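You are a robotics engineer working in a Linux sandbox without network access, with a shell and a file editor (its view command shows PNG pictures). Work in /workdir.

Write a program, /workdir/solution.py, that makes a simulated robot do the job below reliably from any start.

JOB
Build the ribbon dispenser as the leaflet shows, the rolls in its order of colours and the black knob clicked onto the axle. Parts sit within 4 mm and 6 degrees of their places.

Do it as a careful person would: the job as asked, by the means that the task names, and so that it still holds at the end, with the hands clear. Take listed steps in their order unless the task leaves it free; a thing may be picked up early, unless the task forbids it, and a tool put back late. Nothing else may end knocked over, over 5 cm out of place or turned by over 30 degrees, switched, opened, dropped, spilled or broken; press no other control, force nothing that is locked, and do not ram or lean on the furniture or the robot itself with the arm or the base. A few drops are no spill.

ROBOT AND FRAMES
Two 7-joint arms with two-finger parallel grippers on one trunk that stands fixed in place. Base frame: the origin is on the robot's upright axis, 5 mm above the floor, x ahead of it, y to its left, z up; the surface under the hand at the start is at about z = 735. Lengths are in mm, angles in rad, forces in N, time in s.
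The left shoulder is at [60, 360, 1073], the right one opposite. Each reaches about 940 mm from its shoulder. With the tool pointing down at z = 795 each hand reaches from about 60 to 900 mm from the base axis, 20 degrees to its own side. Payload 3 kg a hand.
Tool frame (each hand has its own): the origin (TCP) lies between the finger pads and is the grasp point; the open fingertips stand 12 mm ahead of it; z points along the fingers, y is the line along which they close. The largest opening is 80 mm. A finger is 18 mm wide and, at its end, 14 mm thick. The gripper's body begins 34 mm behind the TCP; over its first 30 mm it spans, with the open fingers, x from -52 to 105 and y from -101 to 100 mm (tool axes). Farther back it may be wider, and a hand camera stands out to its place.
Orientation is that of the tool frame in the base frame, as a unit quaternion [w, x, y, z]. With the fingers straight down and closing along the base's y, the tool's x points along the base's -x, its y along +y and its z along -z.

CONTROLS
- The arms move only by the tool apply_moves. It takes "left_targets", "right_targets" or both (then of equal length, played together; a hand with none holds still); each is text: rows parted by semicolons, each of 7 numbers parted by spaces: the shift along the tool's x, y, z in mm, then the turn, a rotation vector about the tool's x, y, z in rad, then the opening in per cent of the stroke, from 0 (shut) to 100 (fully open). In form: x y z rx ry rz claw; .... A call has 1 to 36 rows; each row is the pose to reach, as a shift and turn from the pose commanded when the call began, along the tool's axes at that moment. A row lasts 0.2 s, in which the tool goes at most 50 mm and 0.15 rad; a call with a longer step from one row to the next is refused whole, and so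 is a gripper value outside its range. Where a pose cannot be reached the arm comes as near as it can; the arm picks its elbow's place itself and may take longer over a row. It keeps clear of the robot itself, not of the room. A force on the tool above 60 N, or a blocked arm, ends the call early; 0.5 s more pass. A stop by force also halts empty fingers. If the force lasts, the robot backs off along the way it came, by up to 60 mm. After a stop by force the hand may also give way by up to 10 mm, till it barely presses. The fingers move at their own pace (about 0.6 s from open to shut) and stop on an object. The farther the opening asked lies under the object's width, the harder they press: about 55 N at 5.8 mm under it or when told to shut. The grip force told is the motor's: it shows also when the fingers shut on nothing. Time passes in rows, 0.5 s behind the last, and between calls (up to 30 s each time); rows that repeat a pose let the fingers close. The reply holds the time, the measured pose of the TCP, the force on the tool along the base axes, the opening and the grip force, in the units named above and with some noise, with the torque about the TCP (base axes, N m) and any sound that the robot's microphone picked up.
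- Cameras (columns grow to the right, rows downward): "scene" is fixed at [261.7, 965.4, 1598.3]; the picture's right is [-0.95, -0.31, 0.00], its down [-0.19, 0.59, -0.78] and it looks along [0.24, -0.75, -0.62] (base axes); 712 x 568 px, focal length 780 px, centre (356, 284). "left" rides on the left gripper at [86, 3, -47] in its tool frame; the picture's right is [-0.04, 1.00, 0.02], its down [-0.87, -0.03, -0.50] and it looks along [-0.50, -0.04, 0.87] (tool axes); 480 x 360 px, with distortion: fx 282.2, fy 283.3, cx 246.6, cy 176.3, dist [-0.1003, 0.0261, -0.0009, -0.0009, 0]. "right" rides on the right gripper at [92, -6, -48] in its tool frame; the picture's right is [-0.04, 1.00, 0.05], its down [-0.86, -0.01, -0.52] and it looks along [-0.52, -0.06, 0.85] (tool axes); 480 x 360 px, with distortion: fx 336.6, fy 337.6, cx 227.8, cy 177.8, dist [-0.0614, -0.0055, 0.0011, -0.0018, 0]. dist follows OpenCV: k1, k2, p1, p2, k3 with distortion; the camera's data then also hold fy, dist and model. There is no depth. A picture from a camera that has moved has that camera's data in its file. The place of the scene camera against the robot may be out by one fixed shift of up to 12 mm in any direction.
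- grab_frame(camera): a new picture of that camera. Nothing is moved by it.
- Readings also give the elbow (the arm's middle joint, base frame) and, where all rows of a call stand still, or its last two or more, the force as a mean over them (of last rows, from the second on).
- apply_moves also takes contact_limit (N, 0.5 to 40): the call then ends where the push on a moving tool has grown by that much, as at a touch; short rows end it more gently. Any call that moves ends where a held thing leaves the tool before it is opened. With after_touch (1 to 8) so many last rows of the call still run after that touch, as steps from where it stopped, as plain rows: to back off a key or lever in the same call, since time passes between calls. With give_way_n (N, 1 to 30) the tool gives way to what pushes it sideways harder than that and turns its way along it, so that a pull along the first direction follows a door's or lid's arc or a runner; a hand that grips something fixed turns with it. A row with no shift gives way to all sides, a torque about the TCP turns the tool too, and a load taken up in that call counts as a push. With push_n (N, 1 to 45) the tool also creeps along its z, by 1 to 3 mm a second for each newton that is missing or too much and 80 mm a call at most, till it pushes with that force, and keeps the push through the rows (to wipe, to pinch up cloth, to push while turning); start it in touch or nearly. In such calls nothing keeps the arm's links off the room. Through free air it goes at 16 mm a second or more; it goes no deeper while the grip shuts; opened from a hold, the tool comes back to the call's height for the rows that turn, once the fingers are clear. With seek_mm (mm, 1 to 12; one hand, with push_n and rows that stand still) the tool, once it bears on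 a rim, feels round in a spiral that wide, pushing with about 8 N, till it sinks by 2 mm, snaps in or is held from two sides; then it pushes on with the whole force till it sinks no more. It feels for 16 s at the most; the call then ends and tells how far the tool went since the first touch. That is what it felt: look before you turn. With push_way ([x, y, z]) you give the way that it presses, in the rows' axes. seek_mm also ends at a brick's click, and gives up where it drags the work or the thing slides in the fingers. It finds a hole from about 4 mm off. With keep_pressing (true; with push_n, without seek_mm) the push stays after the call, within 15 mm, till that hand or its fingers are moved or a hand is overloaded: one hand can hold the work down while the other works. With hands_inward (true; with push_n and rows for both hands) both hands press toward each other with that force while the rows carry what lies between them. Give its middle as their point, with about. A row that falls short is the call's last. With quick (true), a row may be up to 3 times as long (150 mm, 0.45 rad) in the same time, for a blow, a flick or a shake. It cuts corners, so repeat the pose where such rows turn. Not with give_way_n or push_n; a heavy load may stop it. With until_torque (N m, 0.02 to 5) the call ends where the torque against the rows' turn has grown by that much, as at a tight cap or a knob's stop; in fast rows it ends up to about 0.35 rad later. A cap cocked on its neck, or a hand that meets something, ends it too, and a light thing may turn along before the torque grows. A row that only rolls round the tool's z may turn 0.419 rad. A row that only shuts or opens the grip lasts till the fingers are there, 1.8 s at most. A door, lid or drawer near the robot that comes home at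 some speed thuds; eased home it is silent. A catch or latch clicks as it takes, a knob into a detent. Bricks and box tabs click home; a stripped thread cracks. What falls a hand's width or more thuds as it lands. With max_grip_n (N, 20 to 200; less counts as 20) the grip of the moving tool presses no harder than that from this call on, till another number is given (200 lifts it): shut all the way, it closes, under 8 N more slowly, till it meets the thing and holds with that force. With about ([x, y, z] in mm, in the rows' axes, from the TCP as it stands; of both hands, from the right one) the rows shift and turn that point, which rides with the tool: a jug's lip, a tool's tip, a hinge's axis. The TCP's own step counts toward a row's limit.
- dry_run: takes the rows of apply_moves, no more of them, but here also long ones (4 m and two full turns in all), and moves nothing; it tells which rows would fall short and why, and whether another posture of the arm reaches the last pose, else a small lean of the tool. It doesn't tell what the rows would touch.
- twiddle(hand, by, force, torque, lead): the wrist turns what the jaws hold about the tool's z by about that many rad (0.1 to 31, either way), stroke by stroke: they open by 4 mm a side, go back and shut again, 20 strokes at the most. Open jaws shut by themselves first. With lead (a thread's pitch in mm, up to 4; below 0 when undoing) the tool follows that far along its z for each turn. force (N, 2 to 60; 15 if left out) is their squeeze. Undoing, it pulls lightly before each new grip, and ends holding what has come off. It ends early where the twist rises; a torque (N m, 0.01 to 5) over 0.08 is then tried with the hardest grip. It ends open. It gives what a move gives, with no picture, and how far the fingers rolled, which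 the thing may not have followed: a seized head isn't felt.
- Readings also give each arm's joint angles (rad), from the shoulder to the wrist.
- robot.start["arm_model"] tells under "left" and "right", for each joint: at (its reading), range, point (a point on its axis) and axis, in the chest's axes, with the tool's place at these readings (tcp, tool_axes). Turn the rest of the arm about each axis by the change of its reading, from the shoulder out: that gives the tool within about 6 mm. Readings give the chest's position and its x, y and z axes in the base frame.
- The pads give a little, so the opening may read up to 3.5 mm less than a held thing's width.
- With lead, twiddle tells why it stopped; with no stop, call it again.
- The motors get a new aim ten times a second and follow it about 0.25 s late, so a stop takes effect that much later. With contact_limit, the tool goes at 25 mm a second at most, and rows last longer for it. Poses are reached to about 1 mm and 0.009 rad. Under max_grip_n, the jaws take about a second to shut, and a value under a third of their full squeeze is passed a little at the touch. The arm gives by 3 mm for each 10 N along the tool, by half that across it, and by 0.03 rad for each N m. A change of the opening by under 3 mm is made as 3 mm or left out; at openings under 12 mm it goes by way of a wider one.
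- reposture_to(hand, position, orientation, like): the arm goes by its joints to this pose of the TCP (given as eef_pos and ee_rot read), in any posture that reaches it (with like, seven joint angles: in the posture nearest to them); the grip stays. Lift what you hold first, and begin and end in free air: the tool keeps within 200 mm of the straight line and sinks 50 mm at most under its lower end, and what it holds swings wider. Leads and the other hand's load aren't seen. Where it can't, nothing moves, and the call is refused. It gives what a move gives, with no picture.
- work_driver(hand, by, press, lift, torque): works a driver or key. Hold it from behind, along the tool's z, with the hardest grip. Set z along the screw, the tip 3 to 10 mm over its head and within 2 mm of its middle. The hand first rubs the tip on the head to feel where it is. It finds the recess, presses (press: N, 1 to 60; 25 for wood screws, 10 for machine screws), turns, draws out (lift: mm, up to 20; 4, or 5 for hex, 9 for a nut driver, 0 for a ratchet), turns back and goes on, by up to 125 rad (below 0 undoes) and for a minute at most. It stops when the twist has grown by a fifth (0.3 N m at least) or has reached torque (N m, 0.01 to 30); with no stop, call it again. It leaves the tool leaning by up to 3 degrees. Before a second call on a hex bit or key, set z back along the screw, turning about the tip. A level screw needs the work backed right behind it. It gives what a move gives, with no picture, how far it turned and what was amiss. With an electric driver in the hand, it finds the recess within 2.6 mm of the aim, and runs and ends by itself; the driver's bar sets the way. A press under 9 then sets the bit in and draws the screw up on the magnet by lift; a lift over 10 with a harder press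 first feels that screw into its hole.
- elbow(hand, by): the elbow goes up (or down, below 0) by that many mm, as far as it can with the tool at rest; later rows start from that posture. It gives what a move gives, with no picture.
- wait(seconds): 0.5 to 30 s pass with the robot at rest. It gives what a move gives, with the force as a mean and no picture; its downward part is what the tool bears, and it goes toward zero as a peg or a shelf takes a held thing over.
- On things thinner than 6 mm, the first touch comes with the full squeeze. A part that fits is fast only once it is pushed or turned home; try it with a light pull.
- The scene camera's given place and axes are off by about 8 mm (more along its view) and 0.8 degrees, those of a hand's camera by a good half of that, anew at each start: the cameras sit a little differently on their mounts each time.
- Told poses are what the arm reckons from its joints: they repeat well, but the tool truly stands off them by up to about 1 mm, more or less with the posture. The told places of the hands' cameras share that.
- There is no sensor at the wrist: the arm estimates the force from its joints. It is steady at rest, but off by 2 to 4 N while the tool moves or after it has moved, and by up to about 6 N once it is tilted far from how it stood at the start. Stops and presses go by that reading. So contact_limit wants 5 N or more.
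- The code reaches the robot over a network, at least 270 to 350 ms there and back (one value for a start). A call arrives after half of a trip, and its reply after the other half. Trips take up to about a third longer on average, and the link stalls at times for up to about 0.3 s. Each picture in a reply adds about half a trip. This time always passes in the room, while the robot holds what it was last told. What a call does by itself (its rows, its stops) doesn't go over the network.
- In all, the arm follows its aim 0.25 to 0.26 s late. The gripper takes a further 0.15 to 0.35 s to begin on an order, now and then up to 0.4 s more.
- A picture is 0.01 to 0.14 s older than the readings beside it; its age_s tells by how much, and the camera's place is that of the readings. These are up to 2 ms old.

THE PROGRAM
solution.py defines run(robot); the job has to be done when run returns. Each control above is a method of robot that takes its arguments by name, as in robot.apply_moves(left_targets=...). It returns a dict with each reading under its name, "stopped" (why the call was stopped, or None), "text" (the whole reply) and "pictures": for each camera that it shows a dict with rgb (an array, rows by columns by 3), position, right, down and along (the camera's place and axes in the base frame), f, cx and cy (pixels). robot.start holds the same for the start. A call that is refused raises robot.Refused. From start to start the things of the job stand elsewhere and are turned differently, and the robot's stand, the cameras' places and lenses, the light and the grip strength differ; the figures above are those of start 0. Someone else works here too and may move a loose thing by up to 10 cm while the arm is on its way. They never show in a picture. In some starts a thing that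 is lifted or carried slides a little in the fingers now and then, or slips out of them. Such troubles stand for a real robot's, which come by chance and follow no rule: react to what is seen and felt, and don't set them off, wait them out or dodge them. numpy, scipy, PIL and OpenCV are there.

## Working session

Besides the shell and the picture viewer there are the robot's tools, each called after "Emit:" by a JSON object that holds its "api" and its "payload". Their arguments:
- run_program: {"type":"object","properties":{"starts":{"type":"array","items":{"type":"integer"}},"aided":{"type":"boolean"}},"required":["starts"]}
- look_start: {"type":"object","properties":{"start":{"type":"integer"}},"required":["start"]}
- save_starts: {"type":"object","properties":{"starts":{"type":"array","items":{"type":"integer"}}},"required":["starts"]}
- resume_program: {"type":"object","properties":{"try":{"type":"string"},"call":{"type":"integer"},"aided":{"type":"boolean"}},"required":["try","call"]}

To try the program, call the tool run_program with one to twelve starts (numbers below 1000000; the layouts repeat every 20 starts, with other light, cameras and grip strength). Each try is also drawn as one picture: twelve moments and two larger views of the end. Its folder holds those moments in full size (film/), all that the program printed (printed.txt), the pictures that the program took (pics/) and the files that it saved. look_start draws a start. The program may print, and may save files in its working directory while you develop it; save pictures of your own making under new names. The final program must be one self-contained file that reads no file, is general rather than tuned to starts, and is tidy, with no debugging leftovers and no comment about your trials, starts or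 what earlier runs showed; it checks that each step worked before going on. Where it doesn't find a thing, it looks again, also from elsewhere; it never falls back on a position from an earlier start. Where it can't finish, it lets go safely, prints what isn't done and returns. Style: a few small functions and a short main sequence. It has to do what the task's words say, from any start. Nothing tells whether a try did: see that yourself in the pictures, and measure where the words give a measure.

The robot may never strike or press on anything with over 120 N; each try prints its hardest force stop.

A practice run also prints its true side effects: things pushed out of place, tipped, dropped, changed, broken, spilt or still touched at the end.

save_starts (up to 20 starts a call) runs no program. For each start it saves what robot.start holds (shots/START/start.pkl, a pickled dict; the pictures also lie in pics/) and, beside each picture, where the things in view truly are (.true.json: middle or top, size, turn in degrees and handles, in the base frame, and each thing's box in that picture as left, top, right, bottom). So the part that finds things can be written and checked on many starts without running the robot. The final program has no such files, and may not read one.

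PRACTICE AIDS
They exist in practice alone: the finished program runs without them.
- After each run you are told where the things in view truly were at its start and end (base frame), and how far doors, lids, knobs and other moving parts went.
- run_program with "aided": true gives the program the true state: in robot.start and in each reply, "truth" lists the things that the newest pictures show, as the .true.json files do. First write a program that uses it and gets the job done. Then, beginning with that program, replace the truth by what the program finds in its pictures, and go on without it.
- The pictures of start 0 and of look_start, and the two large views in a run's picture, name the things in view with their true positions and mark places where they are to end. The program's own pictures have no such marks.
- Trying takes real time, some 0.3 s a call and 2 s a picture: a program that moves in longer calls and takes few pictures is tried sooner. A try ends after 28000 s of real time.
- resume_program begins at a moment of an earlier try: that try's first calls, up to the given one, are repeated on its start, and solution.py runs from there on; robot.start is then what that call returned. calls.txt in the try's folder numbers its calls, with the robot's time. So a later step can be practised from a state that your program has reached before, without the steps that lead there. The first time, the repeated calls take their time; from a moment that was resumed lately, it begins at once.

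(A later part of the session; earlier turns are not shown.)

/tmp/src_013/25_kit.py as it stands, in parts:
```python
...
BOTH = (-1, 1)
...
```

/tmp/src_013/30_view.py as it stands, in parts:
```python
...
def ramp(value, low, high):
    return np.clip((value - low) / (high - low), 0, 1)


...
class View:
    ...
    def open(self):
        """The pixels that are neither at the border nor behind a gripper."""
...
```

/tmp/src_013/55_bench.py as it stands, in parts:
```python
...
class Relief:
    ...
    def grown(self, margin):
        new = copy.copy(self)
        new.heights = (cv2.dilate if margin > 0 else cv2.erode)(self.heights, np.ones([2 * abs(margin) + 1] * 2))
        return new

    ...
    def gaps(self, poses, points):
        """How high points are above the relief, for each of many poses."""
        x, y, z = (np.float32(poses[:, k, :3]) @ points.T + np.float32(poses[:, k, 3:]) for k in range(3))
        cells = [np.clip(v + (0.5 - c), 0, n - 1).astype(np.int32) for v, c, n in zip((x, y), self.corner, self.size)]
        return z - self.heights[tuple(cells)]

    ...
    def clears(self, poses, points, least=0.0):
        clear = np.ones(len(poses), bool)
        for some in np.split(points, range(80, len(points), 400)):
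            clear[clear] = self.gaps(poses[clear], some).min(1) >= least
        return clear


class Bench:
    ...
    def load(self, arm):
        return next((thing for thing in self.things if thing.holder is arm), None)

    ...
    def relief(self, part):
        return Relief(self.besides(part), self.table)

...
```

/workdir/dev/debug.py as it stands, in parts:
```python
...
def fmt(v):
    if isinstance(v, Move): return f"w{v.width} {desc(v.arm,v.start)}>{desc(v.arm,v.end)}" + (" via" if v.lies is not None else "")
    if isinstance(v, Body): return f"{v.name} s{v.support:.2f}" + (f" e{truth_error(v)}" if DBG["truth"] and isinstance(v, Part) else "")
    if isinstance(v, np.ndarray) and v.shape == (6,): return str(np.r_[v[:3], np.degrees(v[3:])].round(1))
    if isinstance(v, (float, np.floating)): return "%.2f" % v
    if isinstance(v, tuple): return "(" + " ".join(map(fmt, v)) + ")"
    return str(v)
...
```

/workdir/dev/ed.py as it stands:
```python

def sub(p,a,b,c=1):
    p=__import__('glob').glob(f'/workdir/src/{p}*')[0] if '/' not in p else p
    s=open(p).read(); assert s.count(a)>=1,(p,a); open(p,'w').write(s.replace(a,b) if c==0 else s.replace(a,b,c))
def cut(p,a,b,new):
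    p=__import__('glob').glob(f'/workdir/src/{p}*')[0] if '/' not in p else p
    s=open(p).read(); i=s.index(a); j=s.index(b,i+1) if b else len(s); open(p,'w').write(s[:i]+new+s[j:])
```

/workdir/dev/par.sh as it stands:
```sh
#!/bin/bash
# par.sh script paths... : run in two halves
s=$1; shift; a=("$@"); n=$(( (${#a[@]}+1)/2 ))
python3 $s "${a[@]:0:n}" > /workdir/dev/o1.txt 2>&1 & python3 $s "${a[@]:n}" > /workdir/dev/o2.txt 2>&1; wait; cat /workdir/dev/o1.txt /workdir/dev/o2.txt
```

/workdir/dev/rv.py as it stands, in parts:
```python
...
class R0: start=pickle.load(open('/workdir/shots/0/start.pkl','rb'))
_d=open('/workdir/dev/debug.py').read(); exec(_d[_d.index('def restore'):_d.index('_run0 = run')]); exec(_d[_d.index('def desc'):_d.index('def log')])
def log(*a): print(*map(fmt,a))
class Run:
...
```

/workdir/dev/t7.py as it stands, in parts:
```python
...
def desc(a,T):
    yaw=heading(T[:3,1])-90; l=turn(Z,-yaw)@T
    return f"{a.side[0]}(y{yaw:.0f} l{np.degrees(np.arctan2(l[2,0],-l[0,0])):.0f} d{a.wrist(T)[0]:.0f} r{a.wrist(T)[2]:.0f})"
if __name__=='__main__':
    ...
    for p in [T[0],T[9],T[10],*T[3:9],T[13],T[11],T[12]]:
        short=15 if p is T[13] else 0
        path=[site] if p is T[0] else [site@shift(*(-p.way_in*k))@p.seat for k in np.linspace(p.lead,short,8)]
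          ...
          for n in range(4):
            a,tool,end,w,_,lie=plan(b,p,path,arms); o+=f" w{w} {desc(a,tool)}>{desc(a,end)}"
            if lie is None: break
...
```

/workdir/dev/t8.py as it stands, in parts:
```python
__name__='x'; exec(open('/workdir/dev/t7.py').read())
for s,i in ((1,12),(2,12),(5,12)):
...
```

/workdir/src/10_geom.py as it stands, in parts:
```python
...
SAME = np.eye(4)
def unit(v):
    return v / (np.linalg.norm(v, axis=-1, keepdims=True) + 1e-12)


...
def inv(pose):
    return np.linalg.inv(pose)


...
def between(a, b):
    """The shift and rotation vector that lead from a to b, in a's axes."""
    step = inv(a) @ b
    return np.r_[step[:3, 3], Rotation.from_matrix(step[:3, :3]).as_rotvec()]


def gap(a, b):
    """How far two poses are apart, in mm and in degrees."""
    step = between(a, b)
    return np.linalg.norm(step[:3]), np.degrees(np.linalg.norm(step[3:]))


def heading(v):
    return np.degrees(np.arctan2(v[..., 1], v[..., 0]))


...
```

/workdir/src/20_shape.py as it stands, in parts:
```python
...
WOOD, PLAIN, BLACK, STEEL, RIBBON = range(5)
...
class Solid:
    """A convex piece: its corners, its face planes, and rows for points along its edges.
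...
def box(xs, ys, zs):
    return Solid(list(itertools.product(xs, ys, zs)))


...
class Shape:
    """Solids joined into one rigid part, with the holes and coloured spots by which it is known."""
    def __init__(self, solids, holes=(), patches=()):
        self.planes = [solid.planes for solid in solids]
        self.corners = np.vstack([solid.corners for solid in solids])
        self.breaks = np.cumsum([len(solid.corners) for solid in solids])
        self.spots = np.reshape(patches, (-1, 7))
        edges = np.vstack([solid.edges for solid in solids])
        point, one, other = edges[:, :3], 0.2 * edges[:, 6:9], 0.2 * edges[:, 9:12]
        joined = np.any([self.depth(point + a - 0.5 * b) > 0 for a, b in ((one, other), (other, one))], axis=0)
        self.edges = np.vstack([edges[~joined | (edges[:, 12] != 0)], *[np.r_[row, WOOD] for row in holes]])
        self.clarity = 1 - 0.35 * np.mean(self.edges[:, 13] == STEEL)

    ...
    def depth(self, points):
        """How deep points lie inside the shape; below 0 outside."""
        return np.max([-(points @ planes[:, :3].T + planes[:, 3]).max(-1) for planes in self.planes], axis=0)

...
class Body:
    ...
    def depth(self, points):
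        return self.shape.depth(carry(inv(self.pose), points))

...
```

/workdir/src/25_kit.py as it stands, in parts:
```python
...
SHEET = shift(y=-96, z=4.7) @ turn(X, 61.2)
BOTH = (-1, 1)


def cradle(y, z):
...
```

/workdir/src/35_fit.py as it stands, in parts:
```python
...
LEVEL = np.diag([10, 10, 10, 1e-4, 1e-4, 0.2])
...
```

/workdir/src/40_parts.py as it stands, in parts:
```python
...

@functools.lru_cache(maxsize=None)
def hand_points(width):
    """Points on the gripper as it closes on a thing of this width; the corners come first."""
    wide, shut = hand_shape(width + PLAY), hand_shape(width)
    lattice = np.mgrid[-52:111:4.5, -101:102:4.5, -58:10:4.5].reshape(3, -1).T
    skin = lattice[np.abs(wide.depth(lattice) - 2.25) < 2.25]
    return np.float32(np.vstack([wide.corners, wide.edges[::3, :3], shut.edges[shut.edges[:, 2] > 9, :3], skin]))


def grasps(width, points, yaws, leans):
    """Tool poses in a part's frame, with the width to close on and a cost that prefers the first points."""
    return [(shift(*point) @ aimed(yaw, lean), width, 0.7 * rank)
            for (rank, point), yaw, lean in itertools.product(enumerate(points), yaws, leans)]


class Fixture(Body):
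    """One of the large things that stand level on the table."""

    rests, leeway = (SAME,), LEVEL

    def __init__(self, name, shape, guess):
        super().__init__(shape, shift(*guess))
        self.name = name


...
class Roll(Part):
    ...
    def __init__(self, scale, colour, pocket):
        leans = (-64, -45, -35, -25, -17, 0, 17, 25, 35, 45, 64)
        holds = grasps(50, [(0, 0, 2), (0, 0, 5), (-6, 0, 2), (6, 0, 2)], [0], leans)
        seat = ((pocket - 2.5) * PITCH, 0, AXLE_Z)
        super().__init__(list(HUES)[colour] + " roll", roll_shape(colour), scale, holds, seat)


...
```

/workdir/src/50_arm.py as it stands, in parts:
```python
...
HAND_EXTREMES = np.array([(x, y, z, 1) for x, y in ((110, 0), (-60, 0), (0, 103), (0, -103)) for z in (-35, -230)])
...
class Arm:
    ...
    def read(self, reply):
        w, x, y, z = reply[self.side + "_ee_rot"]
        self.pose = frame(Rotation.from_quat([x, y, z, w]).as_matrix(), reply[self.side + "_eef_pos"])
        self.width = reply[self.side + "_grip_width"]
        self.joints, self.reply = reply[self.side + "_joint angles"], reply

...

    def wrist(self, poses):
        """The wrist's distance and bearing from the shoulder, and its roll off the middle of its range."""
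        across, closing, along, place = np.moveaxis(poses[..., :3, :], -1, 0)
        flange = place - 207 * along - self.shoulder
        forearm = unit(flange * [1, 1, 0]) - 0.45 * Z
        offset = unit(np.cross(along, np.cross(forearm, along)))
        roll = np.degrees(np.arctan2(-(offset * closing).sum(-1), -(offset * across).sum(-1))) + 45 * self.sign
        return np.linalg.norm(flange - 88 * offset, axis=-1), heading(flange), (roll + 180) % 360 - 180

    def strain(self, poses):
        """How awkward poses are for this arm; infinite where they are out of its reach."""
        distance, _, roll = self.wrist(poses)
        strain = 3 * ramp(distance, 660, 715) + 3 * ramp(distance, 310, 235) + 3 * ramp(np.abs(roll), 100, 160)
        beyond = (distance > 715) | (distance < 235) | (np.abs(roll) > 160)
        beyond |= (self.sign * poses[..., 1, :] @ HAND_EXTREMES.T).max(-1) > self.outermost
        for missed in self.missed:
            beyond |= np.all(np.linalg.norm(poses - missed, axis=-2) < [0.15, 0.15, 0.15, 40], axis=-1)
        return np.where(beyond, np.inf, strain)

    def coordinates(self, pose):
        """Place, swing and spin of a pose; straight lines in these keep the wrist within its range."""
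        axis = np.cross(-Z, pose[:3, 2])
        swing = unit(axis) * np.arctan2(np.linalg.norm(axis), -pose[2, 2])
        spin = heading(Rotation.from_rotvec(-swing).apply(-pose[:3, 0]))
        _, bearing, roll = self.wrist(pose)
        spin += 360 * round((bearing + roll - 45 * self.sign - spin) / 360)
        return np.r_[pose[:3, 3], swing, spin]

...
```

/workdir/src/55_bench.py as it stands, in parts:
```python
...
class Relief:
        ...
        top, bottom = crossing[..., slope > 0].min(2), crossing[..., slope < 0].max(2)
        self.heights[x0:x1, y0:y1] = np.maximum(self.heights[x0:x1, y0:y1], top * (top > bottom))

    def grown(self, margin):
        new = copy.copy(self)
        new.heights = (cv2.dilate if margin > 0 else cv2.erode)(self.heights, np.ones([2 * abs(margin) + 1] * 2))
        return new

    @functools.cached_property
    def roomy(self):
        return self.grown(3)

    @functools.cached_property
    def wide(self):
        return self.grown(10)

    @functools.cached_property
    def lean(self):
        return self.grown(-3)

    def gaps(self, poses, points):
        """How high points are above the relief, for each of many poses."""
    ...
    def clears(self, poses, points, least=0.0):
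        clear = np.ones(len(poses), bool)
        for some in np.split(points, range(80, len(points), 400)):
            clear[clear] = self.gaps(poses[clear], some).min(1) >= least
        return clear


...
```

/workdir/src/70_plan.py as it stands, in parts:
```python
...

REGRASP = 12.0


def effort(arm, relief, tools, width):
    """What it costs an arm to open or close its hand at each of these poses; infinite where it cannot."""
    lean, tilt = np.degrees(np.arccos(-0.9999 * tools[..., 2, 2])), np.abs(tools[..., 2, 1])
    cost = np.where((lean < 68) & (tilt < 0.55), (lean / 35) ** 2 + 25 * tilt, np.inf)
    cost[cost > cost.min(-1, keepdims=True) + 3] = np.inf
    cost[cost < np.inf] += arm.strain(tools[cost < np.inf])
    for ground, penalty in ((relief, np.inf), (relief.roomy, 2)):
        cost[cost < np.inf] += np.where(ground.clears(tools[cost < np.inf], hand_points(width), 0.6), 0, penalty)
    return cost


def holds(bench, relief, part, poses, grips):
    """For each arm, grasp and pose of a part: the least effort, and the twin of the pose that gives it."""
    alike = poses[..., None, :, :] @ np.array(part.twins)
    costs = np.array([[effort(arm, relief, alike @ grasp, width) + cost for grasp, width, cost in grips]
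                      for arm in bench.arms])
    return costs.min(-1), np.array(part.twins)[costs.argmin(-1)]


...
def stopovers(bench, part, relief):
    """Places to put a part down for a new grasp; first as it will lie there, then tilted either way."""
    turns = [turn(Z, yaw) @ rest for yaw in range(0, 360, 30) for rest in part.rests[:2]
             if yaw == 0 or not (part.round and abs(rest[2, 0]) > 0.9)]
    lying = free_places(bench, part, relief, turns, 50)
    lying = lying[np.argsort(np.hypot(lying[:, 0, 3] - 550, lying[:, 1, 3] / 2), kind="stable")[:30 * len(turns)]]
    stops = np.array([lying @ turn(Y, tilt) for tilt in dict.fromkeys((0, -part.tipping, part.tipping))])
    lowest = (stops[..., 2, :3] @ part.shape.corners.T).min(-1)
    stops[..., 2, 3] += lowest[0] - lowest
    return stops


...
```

View /tmp/a.png

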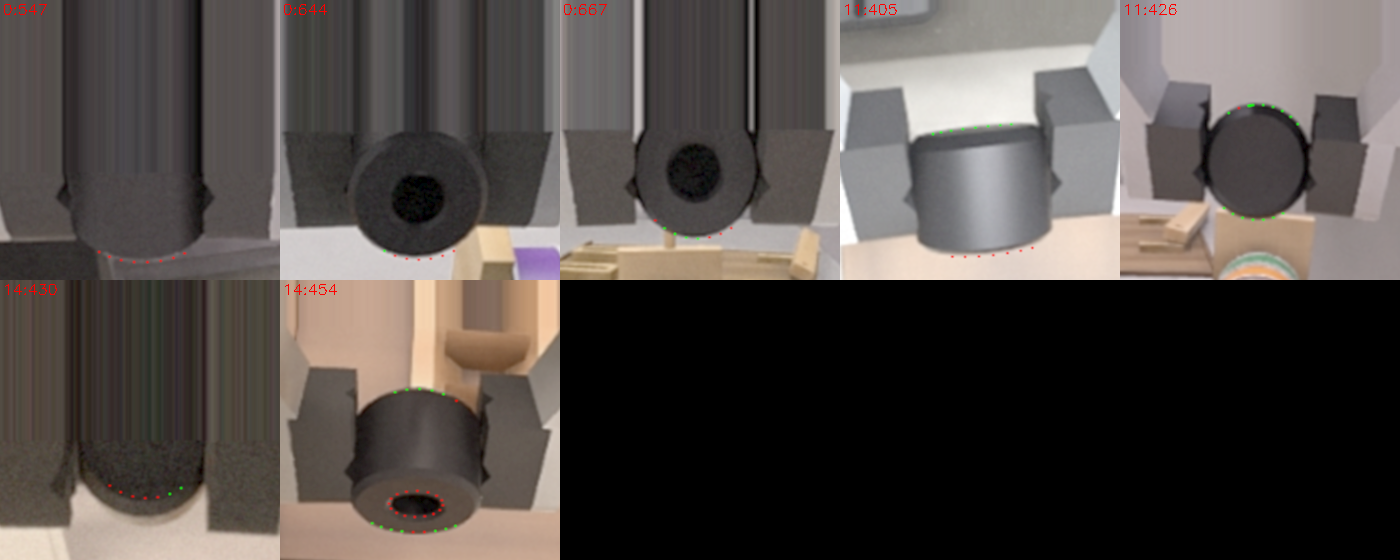

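```bash
cd /workdir; cat > /tmp/a.py <<'EOF'
exec(open('/workdir/dev/rv.py').read())
r=Run('015_start14')
for c,side,hs,tr,st in r.shots:
    if st and 380<c<460: print(c,side,[fmt(between(a[0],h[0])) for a,h in zip(st['arms'],hs)],hs[1][0][:3,3])
for name in ('015_start0','015_start11','015_start14','015_start6','015_start7'):
    r=Run(name); print(name,[(c,fmt(gap(a[0],h[0]))) for c,side,hs,tr,st in r.shots if st for a,h in zip(st['arms'],hs) if gap(a[0],h[0])[0]>3][:12])
EOF
python3 /tmp/a.py; ls runs/015_start14/film
```

```text
384 left ['[ 0.3 -0.5 -0.2 -0.1 -0.2 -0.2]', '[ 0.7  0.4 -0.2  0.1  0.1  0.1]'] [ 631.5 -153.3  780.1]
385 right ['[ 0.3 -0.5 -0.2 -0.1 -0.2 -0.2]', '[ 0.7  0.4 -0.2  0.1  0.1  0.1]'] [ 631.5 -153.3  780.1]
391 right ['[ 0.4 -0.1  0.3 -0.  -0.3  0.1]', '[-0.1 -0.3  0.1  0.1 -0.1 -0.1]'] [ 642.1 -131.9  884.6]
394 right ['[ 0.4 -0.1  0.3 -0.  -0.3  0.1]', '[-0.1  0.3  0.5  0.1  0.2 -0.3]'] [ 630.1 -127.   884.2]
400 right ['[ 0.4 -0.1  0.3 -0.  -0.3  0.1]', '[-0.6 -0.1  0.1 -0.1  0.   0.1]'] [ 879.7 -547.   871.2]
408 right ['[ 0.3 -0.2 -0.1 -0.  -0.2  0.1]', '[ 0.6  0.2 -0.   0.   0.2  0.1]'] [646.4 -26.6 882.8]
411 right ['[ 0.3 -0.2 -0.1 -0.  -0.2  0.1]', '[-0.3 -0.7  0.3  0.2  0.  -0.3]'] [635.3 -30.9 882.5]
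414 right ['[ 0.3 -0.2 -0.1 -0.  -0.2  0.1]', '[-0.3 -0.3 -0.  -0.   0.1  0. ]'] [ 831.1 -511.7  909.8]
417 right ['[ 0.3 -0.2 -0.1 -0.  -0.2  0.1]', '[-0.3 -1.  -0.4  0.  -0.1 -0.1]'] [ 819.3 -552.3  910.2]
422 right ['[ 0.3 -0.2 -0.1 -0.  -0.2  0.1]', '[-0.4  0.2 -0.   0.2 -0.1  0. ]'] [ 874.6 -546.7  871.4]
430 right ['[ 0.3 -0.2 -0.1 -0.  -0.2  0.1]', '[ 0.2 -0.   0.1 -0.   0.  -0.1]'] [ 663.7 -196.4  871.5]
436 right ['[ 0.3 -0.2 -0.1 -0.  -0.2  0.1]', '[-0.1 -0.6 -0.2 -0.1 -0.1 -0.2]'] [ 675.9 -195.1  883. ]
439 right ['[ 0.3 -0.2 -0.1 -0.  -0.2  0.1]', '[-0.1  0.4  0.1  0.   0.2 -0. ]'] [ 662.7 -195.3  882.7]
445 left ['[-0.4 -0.4 -0.1 -0.2 -0.  -0.1]', '[-0.  -0.2  0.2  0.1  0.   0.2]'] [ 450.  -380.2 1099.8]
454 left ['[-0.4  0.3 -0.3  0.3 -0.  -0. ]', '[-0.  -0.2  0.2  0.1  0.   0.2]'] [ 450.  -380.2 1099.8]
456 left ['[0.  0.5 0.3 0.1 0.4 0. ]', '[-0.  -0.2  0.2  0.1  0.   0.2]'] [ 450.  -380.2 1099.8]
459 right ['[0.  0.5 0.3 0.1 0.4 0. ]', '[ 0.2  0.4  0.3 -0.1  0.  -0.1]'] [496.3 -48.9 919.3]
015_start0 [(193, '(3.34 0.28)'), (310, '(3.76 0.45)'), (322, '(4.13 0.78)'), (330, '(3.78 0.60)'), (369, '(3.97 0.75)'), (449, '(3.15 0.37)'), (686, '(9.56 0.74)'), (687, '(9.56 0.74)'), (689, '(12.36 1.02)'), (690, '(12.36 1.02)'), (692, '(14.28 1.17)'), (693, '(14.28 1.17)')]
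015_start11 [(439, '(3.60 0.42)'), (440, '(3.60 0.42)'), (442, '(4.20 0.33)'), (443, '(4.20 0.33)'), (445, '(5.09 0.40)'), (446, '(5.09 0.40)'), (448, '(6.90 0.62)'), (449, '(6.90 0.62)'), (451, '(9.68 0.81)'), (452, '(9.68 0.81)'), (454, '(13.22 1.04)'), (455, '(13.22 1.04)')]
015_start14 []
015_start6 [(191, '(3.05 0.23)'), (242, '(3.43 0.31)')]
015_start7 [(188, '(3.51 0.31)'), (213, '(3.22 0.25)'), (239, '(3.34 0.35)'), (265, '(3.66 0.40)'), (311, '(3.51 0.13)'), (319, '(3.85 0.32)'), (323, '(3.84 0.37)'), (327, '(4.00 0.21)'), (331, '(5.19 0.43)'), (335, '(4.80 0.43)')]
00_0s.png
01_36s.png
02_66s.png
03_129s.png
04_216s.png
05_275s.png
06_383s.png
07_477s.png
08_657s.png
09_908s.png
10_1011s.png
11_1172s.png
```

```bash
cd /workdir; cat > solution.py <<'EOF'
def run(robot):
    keep = lambda r: print([l for l in r["text"].split("\n") if not l.startswith(("left", "chest"))])
    keep(robot.start)
    keep(robot.wait(seconds=1))
    keep(robot.apply_moves(right_targets="0 0 0 0 0 0 43;0 0 0 0 0 0 43"))
EOF
```

```text
(no output)
```

Emit:
{"api": "resume_program", "payload": {"try": "015_start14", "call": 424}}

```text
start 14: the program ran to its end; ended at 943 s after 2 calls; force stops 0; side effects: ribbon rail is still touched; picture: runs/017_start14/film.png
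truly, at the start (base frame, mm): ribbon dispenser base middle [778.0, -52.0, 757.0], turned -117.0 degrees; ribbon roll middle [697.0, 193.0, 775.0], turned -6.0 degrees; ribbon roll middle [814.0, 206.0, 775.0], turned 16.0 degrees; ribbon roll middle [820.0, 258.0, 775.0], turned -9.0 degrees; ribbon roll middle [703.0, 245.0, 775.0], turned 27.0 degrees; ribbon roll middle [808.0, 155.0, 775.0], turned -5.0 degrees; ribbon roll middle [709.0, 297.0, 775.0], turned -9.0 degrees; wooden cheek middle [862.0, -380.0, 789.0], turned 91.0 degrees; wooden cheek middle [862.0, -460.0, 789.0], turned 91.0 degrees; steel axle middle [757.0, -434.0, 761.0], turned -180.0 degrees; wooden rail middle [670.0, -447.0, 762.0], turned 88.0 degrees; black end knob middle [877.0, -546.0, 756.0], turned -16.0 degrees; parts board middle [756.0, 226.0, 755.0], turned -97.0 degrees
truly, at the end (base frame, mm): ribbon dispenser base middle [635.0, -33.0, 757.0], turned -95.0 degrees; ribbon roll middle [648.0, 31.0, 779.0], turned -5.0 degrees; ribbon roll middle [646.0, 5.0, 779.0], turned -5.0 degrees; ribbon roll middle [644.0, -20.0, 779.0], turned -5.0 degrees; ribbon roll middle [642.0, -46.0, 779.0], turned -5.0 degrees; ribbon roll middle [639.0, -72.0, 779.0], turned -5.0 degrees; ribbon roll middle [637.0, -98.0, 779.0], turned 175.0 degrees; wooden cheek middle [650.0, 52.0, 793.0], turned 85.0 degrees; wooden cheek middle [636.0, -118.0, 793.0], turned 85.0 degrees; steel axle middle [643.0, -34.0, 778.0], turned 175.0 degrees; wooden rail middle [672.0, -447.0, 762.0], turned 88.0 degrees; black end knob middle [878.0, -545.0, 756.0], turned -16.0 degrees; parts board middle [781.0, -431.0, 752.0], turned -89.0 degrees
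['clock: 940.1', 'right_eef_pos: [878.4, -546.7, 773.1]', 'right_ee_rot: [0.078, 0.893, -0.179, 0.405]', 'right_wrist_force: [2.1, 3.4, -2.6]', 'right_ft_torque: [-0.29, -0.02, -0.32]', 'right_grip_width: 35.2', 'right_gripper_force: 0.1', 'right_joint angles: [-0.033, 1.265, -0.347, 1.225, -0.271, -0.152, -2.459]', 'right_elbow: [383.8, -398.9, 1093.9]', "right joints allow a turn about the tool's z of: [5.76, -1.92]", 'the right forearm leant on something, up to 33 N', 'hardest press of base, trunk or arm so far: 32 N']
['clock: 941.9', 'right_eef_pos: [878.1, -546.2, 773.4]', 'right_ee_rot: [0.079, 0.893, -0.179, 0.406]', 'right_wrist_force: [3.1, 3.5, -2.3]', 'right_mean force: [3.41, 3.52, -1.99]', 'right_ft_torque: [-0.25, 0.07, -0.42]', 'right_grip_width: 35.2', 'right_gripper_force: 0.2', 'right_joint angles: [-0.031, 1.264, -0.349, 1.229, -0.271, -0.155, -2.459]', 'right_elbow: [384.0, -397.8, 1093.9]', 'the right forearm leant on something, up to 32 N', 'hardest press of base, trunk or arm so far: 32 N']
['clock: 943.2', 'right_eef_pos: [878.1, -546.2, 773.4]', 'right_ee_rot: [0.078, 0.893, -0.178, 0.406]', 'right_wrist_force: [3.7, 3.0, -2.3]', 'right_mean force: [3.72, 3.01, -2.25]', 'right_ft_torque: [-0.2, 0.09, -0.4]', 'right_grip_width: 35.2', 'right_gripper_force: 0.1', 'right_joint angles: [-0.031, 1.264, -0.349, 1.229, -0.271, -0.155, -2.459]', 'right_elbow: [384.0, -397.8, 1093.9]', "right joints allow a turn about the tool's z of: [5.76, -1.92]", 'the right forearm leant on something, up to 28 N', 'hardest press of base, trunk or arm so far: 32 N']
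```

```bash
cd /workdir; ls runs/017_start14/film; python3 - <<'EOF'
import pickle,numpy as np,cv2
from scipy.spatial.transform import Rotation as R
np.set_printoptions(precision=2,suppress=True,linewidth=200)
st=pickle.load(open('/workdir/shots/0/start.pkl','rb')); m=st['arm_model']['right']
print({k:v for k,v in m.items() if k!='joints'})
for j in m['joints']: print(j)
q=[-0.033, 1.265, -0.347, 1.225, -0.271, -0.152, -2.459]
T=np.eye(4)
for j,a in zip(m['joints'],q):
    p=np.array(j['point']); print(T[:3,:3]@p+T[:3,3]+st['chest position'],T[:3,:3]@j['axis'])
    M=np.eye(4); M[:3,:3]=R.from_rotvec(np.array(j['axis'])*(a-j['at'])).as_matrix(); M[:3,3]=p-M[:3,:3]@p; T=T@M
print(T[:3,:3]@m['tcp']+T[:3,3]+st['chest position'])
a=cv2.imread('/workdir/runs/017_start14/film.png'); cv2.imwrite('/tmp/a.png',a[-400:])
EOF
```

```text
00_0s.png
01_25s.png
02_66s.png
03_94s.png
04_148s.png
05_216s.png
06_308s.png
07_383s.png
08_477s.png
09_589s.png
10_818s.png
11_943s.png
{'at': [0.2536, -0.15603, 0.08988, 2.28795, 0.01641, 1.00932, 0.33371], 'range': [[-2.86234, 2.86234], [-1.72788, 1.72788], [-2.86234, 2.86234], [0.10472, 3.03687], [-2.86234, 2.86234], [-0.57596, 3.12414], [-3.64774, 2.07694]], 'point': [[60.0, -360.0, 0.0], [60.0, -360.0, 0.0], [12.5, -372.3, 312.2], [89.2, -344.8, 324.9], [437.3, -222.7, 190.2], [437.3, -222.7, 190.2], [520.5, -193.9, 83.2]], 'axis': [[0.0, 0.0, 1.0], [-0.2509, 0.968, 0.0], [-0.1504, -0.039, 0.9879], [-0.3357, 0.9419, -0.0139], [0.7997, 0.2772, -0.5326], [-0.3275, 0.9448, -0.0001], [-0.0002, -0.0002, -1.0]], 'slides': [False, False, False, False, False, False, False], 'tcp': [520.5, -193.9, -16.8], 'tool_axes': [[-1.0, 0.0001, 0.0002], [0.0001, 1.0, -0.0002], [-0.0002, -0.0002, -1.0]]}Traceback (most recent call last):
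  File "<stdin>", line 6, in <module>
KeyError: 'joints'
```

View /tmp/a.png

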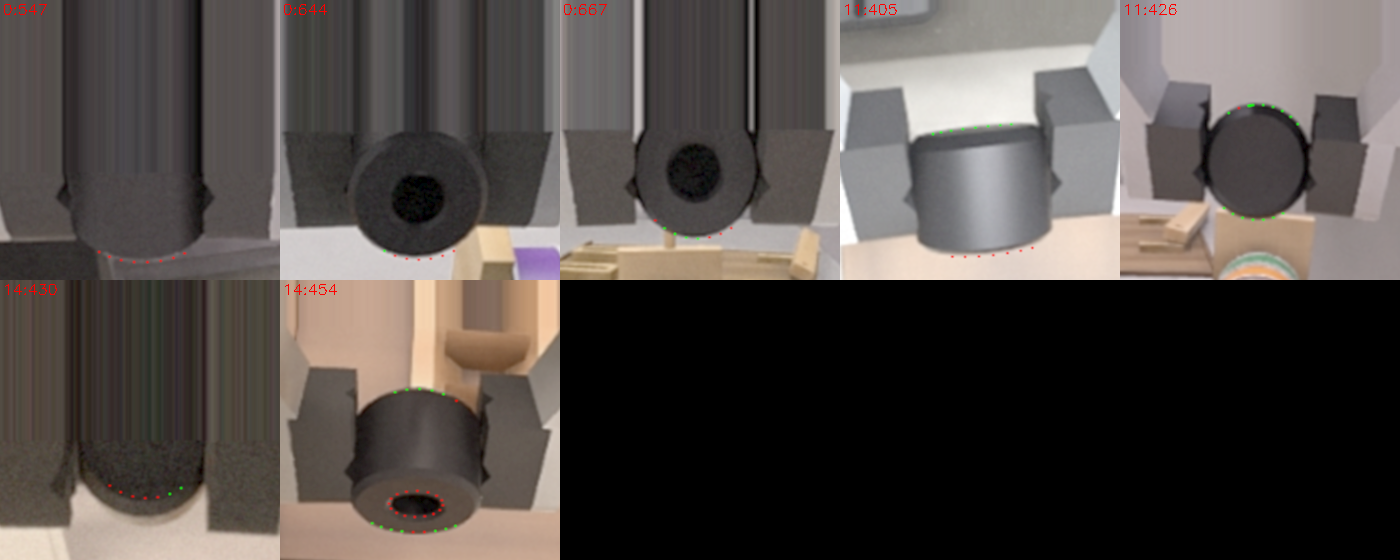

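```bash
cd /workdir; python3 - <<'EOF'
import pickle,numpy as np,cv2
from scipy.spatial.transform import Rotation as R
np.set_printoptions(precision=2,suppress=True,linewidth=200)
st=pickle.load(open('/workdir/shots/0/start.pkl','rb')); m=st['arm_model']['right']
q=[-0.033, 1.265, -0.347, 1.225, -0.271, -0.152, -2.459]
T=np.eye(4)
for p,ax,at,a in zip(m['point'],m['axis'],m['at'],q):
    p=np.array(p); print(T[:3,:3]@p+T[:3,3]+st['chest position'],T[:3,:3]@ax)
    M=np.eye(4); M[:3,:3]=R.from_rotvec(np.array(ax)*(a-at)).as_matrix(); M[:3,3]=p-M[:3,:3]@p; T=T@M
print(T[:3,:3]@m['tcp']+T[:3,3]+st['chest position'])
a=cv2.imread('/workdir/runs/017_start14/film.png'); cv2.imwrite('/tmp/a.png',a[-400:])
EOF
```

```text
[  60.1 -360.  1072.8] [0. 0. 1.]
[  60.1 -360.  1072.8] [0.03 1.   0.  ]
[ 361.32 -369.93 1167.91] [ 0.95 -0.03  0.3 ]
[ 383.66 -398.75 1093.94] [ 0.13  0.94 -0.32]
[ 672.23 -521.68  857.63] [ 0.58 -0.34 -0.74]
[ 672.23 -521.68  857.63] [-0.09  0.88 -0.47]
[ 809.44 -518.33  838.55] [ 0.69 -0.28 -0.66]
[ 878.9  -546.8   772.48]
```

View /tmp/a.png

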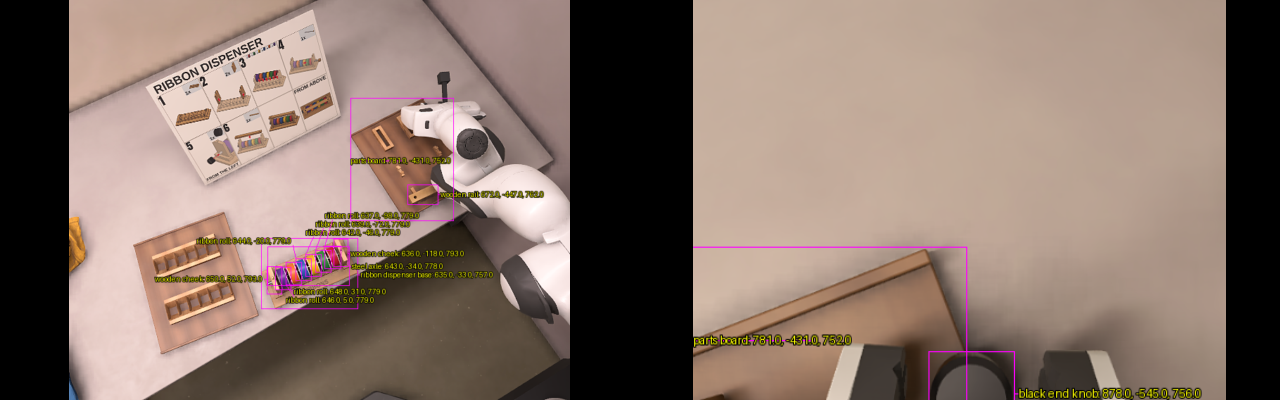

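```bash
cd /workdir; grep -B1 "not where it was seen" runs/01[0-5]*/log.txt | grep "pick\|sight" | cut -c1-150; grep "left the tool" runs/01[0-5]*/log.txt | cut -c1-130; grep "grip2" runs/01[0-5]*/log.txt | cut -c1-150
```

```text
runs/012_start0/log.txt-[264 426s] pick yellow roll 0.48 (0.73 3.80)
runs/012_start11/log.txt-[145 318s] pick right cheek 0.01 (1.76 0.12)
runs/012_start14/log.txt-[262 527s] pick green roll 0.49 (2.40 4.03)
runs/012_start14/log.txt-[295 586s] pick red roll 0.43 (3.12 3.82)
runs/012_start14/log.txt-[331 655s] pick axle 0.54 (0.55 0.24)
runs/012_start14/log.txt-  File "solution.py", line 1188, in pick
runs/013_start11/log.txt-[690 1360s] pick axle s0.13 e[-101.  -451.6  -20.8] (0.00 0.00)
runs/013_start11/log.txt-[748 1466s] pick axle s0.11 e[ -97.5 -384.7  -24.4] (0.00 0.00)
runs/013_start14/log.txt-[559 1130s] pick axle s0.46 e[-3.5  3.   2.1] (0.00 0.00)
runs/013_start5/log.txt-[494 1024s] pick axle s0.45 e[1.8 5.2 2.9] (0.00 0.00)
runs/013_start5/log.txt-[546 1124s] pick axle s0.35 e[3.9 5.  2.2] (0.00 0.00)
runs/013_start5/log.txt-[569 1166s] pick axle s0.38 e[3.  6.4 6.8] (0.00 0.00)
runs/015_start14/log.txt-[400 888s] pick knob s0.56 e[-1.7  0.  -1.4] (5.56 6.49)
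runs/013_start11/log.txt:[121 274s]    move: {} heard: thud | stopped in row 9 (right hand): the held thing left the tool; 
runs/013_start11/log.txt:[121 274s] TROUBLE the right arm did not get there: stopped in row 9 (right hand): the held thing left th
runs/015_start0/log.txt:[248 535s] grip2 yellow roll s0.55 e[-0.1  0.3  0.2] [-1.7  0.2 -0.9 -2.6  3.  -0.9]
runs/015_start0/log.txt:[550 1139s] grip2 knob s0.48 e[-8.9  2.4 11. ] [-11.6   2.1  -8.3  -0.4  -4.   -2.5]
runs/015_start0/log.txt:[647 1320s] grip2 knob s0.78 e[-1.4  0.3 -1.3] [ 0.1  0.   0.   0.  -0.  -0. ]
runs/015_start0/log.txt:[670 1368s] grip2 knob s0.45 e[0.6 0.6 0.5] [-0. -0.  0. -0.  0. -0.]
runs/015_start11/log.txt:[352 766s] grip2 axle s1.01 e[-0.3  0.4  0.3] [ 0.1 -0.1  0.3 -0.   0.1  0. ]
runs/015_start11/log.txt:[512 1095s] grip2 rail s0.94 e[-0.3 -0.5  1. ] [-0.2 -0.1 -0.3 -0.1 -0.4  0.1]
```

```bash
cd /workdir; grep -ho "\(sight\|\]\) base s[0-9.]*" runs/015_*/log.txt | awk '{print $NF}' | sort | head -20 | tr '\n' ' '; echo; grep -ho "pick [a-z ]* s[0-9.]*" runs/015_*/log.txt | awk '{print $NF,$(NF-1)}' | sort | head -14 | tr '\n' ' '; grep -h "pick base\|grip base" runs/015_*/log.txt | cut -c1-100; cp -r src /tmp/src_015; python3 - <<'EOF'
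exec(open('/workdir/dev/ed.py').read())
cut('25','@functools.lru_cache(maxsize=None)\ndef hand_shape',None,'''@functools.lru_cache(maxsize=None)
def hand_shape(opening, margin=0):
    """The gripper in its tool frame: the fingers and, with a little to spare, body, wrist and camera."""
    inner, wide, thick, tip = opening / 2 - margin, 9.5 + margin, 14 + 2 * margin, FINGERTIP + margin
    end = list(itertools.product(((wide, -9), (wide, tip - 2.5), (wide - 3, tip)), (0, thick)))
    shank = ((7, -9), (thick, -9), (7, -36), (thick + 12, -28), (thick + 12, -36))
    solids = [box((-22, 22), (-105, 105), (-110, -32)), box((-56, -22), (-20, 20), (-88, -41)),
              box((-48, 48), (-48, 48), (-230, -105))]
    for e in BOTH:
        solids.append(Solid([(side * x, e * (inner + y), z) for side in BOTH for (x, z), y in end]))
        solids.append(Solid([(side * (wide + 1), e * (inner + y), z) for side in BOTH for y, z in shank]))
    if not margin:
        solids += [box((72, 110), (-22, 22), (-85, -46)), box((22, 72), (-8, 8), (-100, -70))]
    return Shape(solids)


''')
sub('25','BOTH = (-1, 1)\n','BOTH = (-1, 1)\nFINGERTIP = 12.0\n')
sub('20','np.mean(self.edges[:, 13] == STEEL)','np.mean(np.isin(self.edges[:, 13], (STEEL, PLAIN)))')
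sub('40','''    lattice = np.mgrid[-52:111:4.5, -101:102:4.5, -58:10:4.5].reshape(3, -1).T
    skin = lattice[np.abs(wide.depth(lattice) - 2.25) < 2.25]
    return np.float32(np.vstack([wide.corners, wide.edges[::3, :3], shut.edges[shut.edges[:, 2] > 9, :3], skin]))''',
'''    lattice = np.mgrid[-52.5:111:4.5, -103.5:104:4.5, -59.2:12:4.5].reshape(3, -1).T
    skin = lattice[np.abs(wide.depth(lattice) - 2.25) < 2.25]
    return np.float32(np.vstack([wide.corners, wide.edges[::3, :3], shut.edges[shut.edges[:, 2] > 9, :3], skin]))''')
sub('40','    rests, leeway = (SAME,), LEVEL\n','    rests, leeway, round = (SAME,), LEVEL, False\n')
sub('40','[(0, 0, 2), (0, 0, 5), (-6, 0, 2), (6, 0, 2)]','[(0, 0, 4), (0, 0, 7), (-6, 0, 4), (6, 0, 4)]')
sub('55','range(80, len(points), 400)','range(84, len(points), 400)')
sub('55','''    @functools.cached_property
    def lean(self):''','''    @functools.cached_property
    def vast(self):
        return self.grown(70)

    @functools.cached_property
    def lean(self):''')
cut('50','    def wrist(self, poses):','    def coordinates','''    def wrist(self, poses):
        """The wrist's place, its bearing from the shoulder, and its roll off the middle of its range."""
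        across, closing, along, place = np.moveaxis(poses[..., :3, :], -1, 0)
        flange = place - 207 * along
        forearm = unit((flange - self.shoulder) * [1, 1, 0]) - 0.45 * Z
        offset = unit(np.cross(along, np.cross(forearm, along)))
        roll = np.degrees(np.arctan2(-(offset * closing).sum(-1), -(offset * across).sum(-1))) + 45 * self.sign
        return flange - 88 * offset, heading(forearm), (roll + 180) % 360 - 180

    def strain(self, poses):
        """How awkward poses are for this arm; infinite where they are out of its reach."""
        place, _, roll = self.wrist(poses)
        distance = np.linalg.norm(place - self.shoulder, axis=-1)
        strain = 3 * ramp(distance, 660, 715) + 3 * ramp(distance, 310, 235) + 3 * ramp(np.abs(roll), 100, 160)
        beyond = (distance > 715) | (distance < 235) | (np.abs(roll) > 160)
        beyond |= (self.sign * poses[..., 1, :] @ HAND_EXTREMES.T).max(-1) > self.outermost
        for missed in self.missed:
            beyond |= np.all(np.linalg.norm(poses - missed, axis=-2) < [0.15, 0.15, 0.15, 40], axis=-1)
        return np.where(beyond, np.inf, strain)

''')
cut('70','def effort','def holds','''def effort(arm, relief, tools, width):
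    """What it costs an arm to open or close its hand at each of these poses; infinite where it cannot."""
    lean, tilt = np.degrees(np.arccos(-0.9999 * tools[..., 2, 2])), np.abs(tools[..., 2, 1])
    cost = np.where((lean < 68) & (tilt < 0.55), (lean / 35) ** 2 + 25 * tilt, np.inf)
    cost[cost > cost.min(-1, keepdims=True) + 3] = np.inf
    fair = tools[cost < np.inf]
    room = relief.vast.gaps(SAME[None], arm.wrist(fair)[0])[0] - WRIST_ROOM
    cost[cost < np.inf] += arm.strain(fair) + np.where(room > 0, 3 * ramp(room, 25, 0), np.inf)
    for ground, penalty in ((relief, np.inf), (relief.roomy, 2), (relief.wide, 1)):
        cost[cost < np.inf] += np.where(ground.clears(tools[cost < np.inf], hand_points(width), 0.4), 0, penalty)
    return cost


''')
sub('70','REGRASP = 12.0\n','REGRASP = 12.0\nWRIST_ROOM = 100.0\n')
sub('70','for rest in part.rests[:2]','for rest in part.rests')
for f in ('dev/debug.py','dev/t7.py'): sub('/workdir/'+f,'{a.wrist(T)[0]:.0f}','{np.linalg.norm(a.wrist(T)[0]-a.shoulder):.0f}')
sub('/workdir/dev/t7.py','short=15 if p is T[13] else 0','short=15 if p is T[13] else 2 if p is T[11] else 0')
sub('/workdir/dev/t7.py','''o+=f" w{w} {desc(a,tool)}>{desc(a,end)}"''','''o+=f" w{w}{inv(_)[:3:2,3].round()} {desc(a,tool)}>{desc(a,end)}"''')
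EOF
time dev/par.sh dev/t7.py 0 1 2 3 4 5 6 7 8 9 10 11 12 13 14 15 16 17 18 19 | grep -v backing | cut -c1-250; grep -h backing dev/o?.txt | sort | uniq | sed -n '1p;$p'
```

```text
s0.44 s0.59 s0.67 s0.70 s0.71 s0.71 s0.72 s0.73 s0.73 s0.75 s0.76 s0.76 s0.77 s0.77 s0.78 s0.79 s0.79 s0.79 s0.79 s0.80 
s0.56 knob s0.62 roll s0.62 roll s0.64 roll s0.69 roll s0.69 roll s0.73 roll s0.74 roll s0.74 roll s0.74 roll s0.74 roll s0.75 roll s0.75 roll s0.76 roll [92 207s] pick base s0.95 e[-0.4  0.3 -0.4] (0.24 0.17)
[99 222s] grip base s0.96 e[-0.1  0.3  1. ] [-0.1  0.1 -0.1 -0.1  0.3  0. ] 1 55.20
[92 213s] pick base s0.98 e[ 0.3 -0.   0.7] (0.38 0.09)
[99 226s] grip base s0.95 e[0.  0.6 1.1] [-0.  -0.  -0.1  0.1  0.1 -0.1] 1 57.50
[95 226s] pick base s0.95 e[-0.6 -0.8 -0.6] (0.17 0.16)
[102 239s] grip base s0.95 e[0.4 0.1 0.2] [ 0.1  0.  -0.   0.1 -0.1 -0. ] 1 59.50
[92 196s] pick base s0.94 e[ 1.   0.1 -2.5] (0.73 0.08)
[99 209s] grip base s0.88 e[ 0.2 -0.6 -1.6] [-0.2  0.1 -0.   0.3  0.2 -0.1] 1 61.40
[92 203s] pick base s0.94 e[ 0.2 -0.4 -2.2] (0.43 0.14)
[99 218s] grip base s0.87 e[ 0.2 -0.4 -2. ] [-0.1  0.1  0.1  0.2  0.2  0.3] 1 56.60
[91 206s] pick base s0.98 e[-0.7 -0.2 -0.6] (0.33 0.11)
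[98 219s] grip base s0.86 e[-0.5 -0.2  0.1] [ 0.2  0.1 -0.   0.3 -0.2  0.4] 1 55.90
0: site [610. -30.] -105 1s
   knob w20[-7.  0.] r(y-4 l-0 d450 r-48)>r(y-210 l-0 d509 r67)@[520.   0.]-1 w20[-7.  3.] l(y-15 l-25 d453 r81)>l(y75 l65 d582 r111) 3s
1: site [610. -40.] -90 1s
   purple roll w47[0. 4.] l(y-91 l-0 d553 r-31)>l(y0 l-0 d508 r83)@[520.   0.]0 w47[-0.  4.] r(y-180 l17 d472 r86)>r(y-270 l17 d557 r10) 3s
   axle w8[9. 3.] r(y90 l-1 d505 r47)>r(y-0 l-0 d409 r-65)@[ 520. -200.]0 w21[92.  4.] r(y-0 l-25 d295 r-85)>r(y-270 l-25 d492 r44) 1s
   knob w21[-7. -0.] r(y-249 l-25 d486 r71)>r(y-180 l48 d672 r41)@[520. 300.]0 w21[-4.  5.] l(y0 l-25 d340 r58)>l(y-90 l-25 d519 r-37) 3s
   rail !!!!!! 0s
2: site [580.  90.] -90 1s
   knob w21[-7. -0.] r(y-108 l48 d641 r-129)>r(y-30 l-25 d502 r-109)@[ 670. -200.]0 w21[-4.  5.] l(y-30 l-25 d676 r64)>l(y-90 l-25 d450 r-48) 3s
   rail !!!!!! 1s
3: site [520.  40.] -105 1s
   axle w8[10.  6.] r(y-248 l-2 d524 r60)>r(y0 l-0 d507 r-72)@[ 570. -100.]0 w22[100.   4.] r(y-180 l-25 d672 r116)>r(y75 l-25 d395 r16) 1s
   knob w22[-8. -0.] r(y42 l-25 d583 r17)>r(y-0 l48 d688 r-69)@[570. -50.]0 w22[-4.  5.] l(y-180 l-25 d655 r-104)>l(y-105 l-25 d453 r-56) 4s
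4: site [650. -80.] -95 0s
   axle w20[90.  6.] r(y4 l2 d566 r-35)>r(y-0 l-0 d420 r-64)@[ 620. -200.]0 w20[90.  6.] r(y-0 l-12 d389 r-68)>r(y85 l-12 d512 r33) 1s
   knob w20[-7.  3.] r(y-259 l48 d642 r33)>r(y-30 l-25 d677 r-121)@[770.   0.]0 w20[-4.  5.] l(y-30 l-25 d645 r40)>l(y-95 l-25 d581 r-40) 2s
5: site [580. 130.] -80 1s
   purple roll w48[-0.  4.] l(y-82 l-0 d510 r-37)>l(y-150 l-0 d607 r-63)@[ 570. -100.]0 w48[0. 4.] r(y30 l17 d555 r-43)>r(y-260 l17 d633 r7) 4s
   knob w21[-7. -0.] r(y89 l-25 d584 r47)>r(y-240 l48 d532 r23)@[ 620. -150.]0 w21[-4.  5.] l(y-60 l-25 d612 r18)>l(y-80 l-25 d418 r-42) 4s
6: site [600.   0.] -90 1s
   purple roll w47[-0.  4.] l(y-88 l-0 d536 r-38)>l(y0 l-0 d506 r83)@[520.   0.]0 w47[0. 4.] r(y-180 l17 d470 r86)>r(y-270 l17 d569 r7) 2s
   knob w21[-7.  0.] r(y-249 l-0 d542 r72)>r(y-195 l-0 d540 r78)@[520.  50.]-1 w21[-7. -0.] l(y0 l-25 d432 r97)>l(y-270 l65 d501 r115) 3s
7: site [610.   0.] -80 1s
   blue roll w47[-0.  4.] l(y-112 l17 d661 r-48)>l(y0 l17 d659 r68)@[670.  50.]0 w47[0. 4.] r(y-180 l-0 d654 r101)>r(y-260 l-0 d563 r25) 2s
   purple roll w47[0. 4.] l(y-119 l-0 d564 r-68)>l(y-180 l-0 d648 r-110)@[720.  50.]0 w47[0. 4.] r(y-180 l17 d654 r94)>r(y-260 l17 d577 r16) 2s
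   knob w20[-7. -0.] r(y-225 l-0 d635 r96)>r(y15 l-0 d656 r-64)@[670.  50.]-1 w20[-7.  3.] l(y-150 l-25 d661 r-89)>l(y-260 l65 d468 r119) 3s
8: site [540.  60.] -105 1s
   axle w8[10.  6.] r(y-39 l2 d565 r-98)>r(y90 l-0 d650 r12)@[670.  50.]0 w21[94.  4.] r(y90 l-25 d581 r37)>r(y75 l-25 d421 r14) 1s
   knob w21[-7. -0.] r(y-58 l48 d582 r-96)>r(y0 l-25 d439 r-71)@[ 620. -200.]0 w21[-4.  5.] l(y0 l-25 d661 r108)>l(y-105 l-25 d464 r-58) 3s
9: site [560.   0.] -120 1s
   axle w22[98.  2.] r(y68 l-1 d597 r6)>r(y-150 l-0 d647 r144)@[820. -50.]0 w22[98.  4.] r(y30 l-25 d585 r-31)>r(y60 l-25 d386 r1) 1s
   knob w22[-7. -0.] r(y69 l-25 d547 r45)>r(y-210 l48 d571 r27)@[520. 100.]0 w22[-4.  5.] l(y-30 l-25 d398 r44)>l(y-120 l-25 d550 r-66) 3s
10: site [600. -60.] -100 1s
   knob w21[-7. -0.] r(y-219 l48 d586 r49)>r(y30 l-25 d401 r-24)@[ 570. -200.]0 w21[-4.  5.] l(y-150 l25 d670 r-39)>l(y80 l25 d544 r135) 3s
11: site [ 620. -100.] -105 1s
   knob w21[-7. -0.] r(y18 l-25 d648 r-1)>r(y-180 l48 d603 r51)@[620. 150.]0 w21[-4.  5.] l(y0 l-25 d458 r78)>l(y-105 l-25 d591 r-47) 3s
12: site [610. -10.] -90 1s
   purple roll w47[-0.  4.] l(y-102 l-0 d440 r-59)>l(y0 l-0 d507 r83)@[520.   0.]0 w47[-0.  4.] r(y-180 l17 d471 r86)>r(y-270 l17 d572 r8) 3s
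   knob w21[-7. -0.] r(y86 l-0 d636 r26)>r(y-195 l-0 d510 r82)@[520.   0.]-1 w21[-7. -0.] l(y-15 l-25 d456 r81)>l(y-270 l65 d513 r116) 3s
13: site [610.  30.] -85 1s
   blue roll w46[-0.  4.] l(y-95 l-0 d478 r-52)>l(y-150 l-0 d640 r-60)@[ 570. -150.]0 w46[0. 4.] r(y30 l-0 d473 r-37)>r(y-265 l-0 d575 r17) 3s
   purple roll w46[-0.  4.] l(y-94 l-0 d582 r-40)>l(y-150 l-0 d640 r-60)@[ 570. -150.]0 w46[0. 4.] r(y30 l17 d533 r-39)>r(y-265 l17 d593 r10) 3s
   axle w20[90.  6.] r(y79 l1 d513 r35)>r(y-0 l-0 d419 r-77)@[ 570. -100.]0 w20[90.  6.] r(y-0 l-12 d391 r-84)>r(y-265 l-12 d533 r32) 1s
   knob w20[-7.  3.] r(y-232 l-25 d701 r95)>r(y-240 l48 d504 r25)@[ 620. -200.]0 w20[-4.  5.] l(y-60 l-25 d643 r22)>l(y-85 l-25 d480 r-38) 3s
14: site [640. -40.] -95 1s
   knob w22[-7. -0.] r(y-226 l48 d677 r61)>r(y0 l-25 d430 r-63)@[ 620. -250.]0 w22[-4.  5.] l(y0 l-25 d700 r110)>l(y-95 l-25 d556 r-43) 3s
15: site [590.  20.] -85 1s
   blue roll w47[0. 4.] l(y-104 l-0 d413 r-60)>l(y-150 l-0 d639 r-60)@[ 570. -150.]0 w47[-0.  4.] r(y30 l-0 d472 r-37)>r(y-265 l-0 d552 r17) 3s
   purple roll w47[0. 4.] l(y-104 l-0 d505 r-50)>l(y-150 l-0 d605 r-57)@[ 520. -150.]0 w47[0. 4.] r(y30 l17 d487 r-41)>r(y-265 l17 d570 r9) 3s
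   knob w21[-7.  3.] r(y-224 l-25 d610 r107)>r(y-180 l48 d519 r42)@[470. 150.]0 w21[-4.  5.] l(y0 l-25 d335 r89)>l(y-85 l-25 d463 r-36) 3s
16: site [ 530. -130.] -115 1s
   knob w21[-7.  3.] r(y-17 l-25 d554 r-71)>r(y-240 l48 d670 r22)@[720. -50.]0 w21[-4.  5.] l(y-60 l-25 d639 r3)>l(y-115 l-25 d561 r-51) 3s
17: site [590. -20.] -115 1s
   knob w21[-7.  0.] r(y-265 l48 d521 r24)>r(y0 l-25 d493 r-106)@[520.  50.]0 w21[-4.  5.] l(y0 l-25 d431 r97)>l(y-115 l-25 d568 r-61) 3s
18: site [600. -90.] -105 1s
   knob w22[-7.  0.] r(y-95 l48 d690 r-112)>r(y0 l-25 d627 r-105)@[620. 150.]0 w22[-4.  5.] l(y0 l-25 d463 r78)>l(y-105 l-25 d571 r-48) 3s
19: site [660. 100.] -95 0s
   axle !!!!!! 1s
   knob !!!!!! 2s
   backing [ inf 0.74 0.51 0.33]
   backing [4.   0.74 0.51 0.33]
real	1m32.196s
user	2m52.881s
sys	0m3.185s
```

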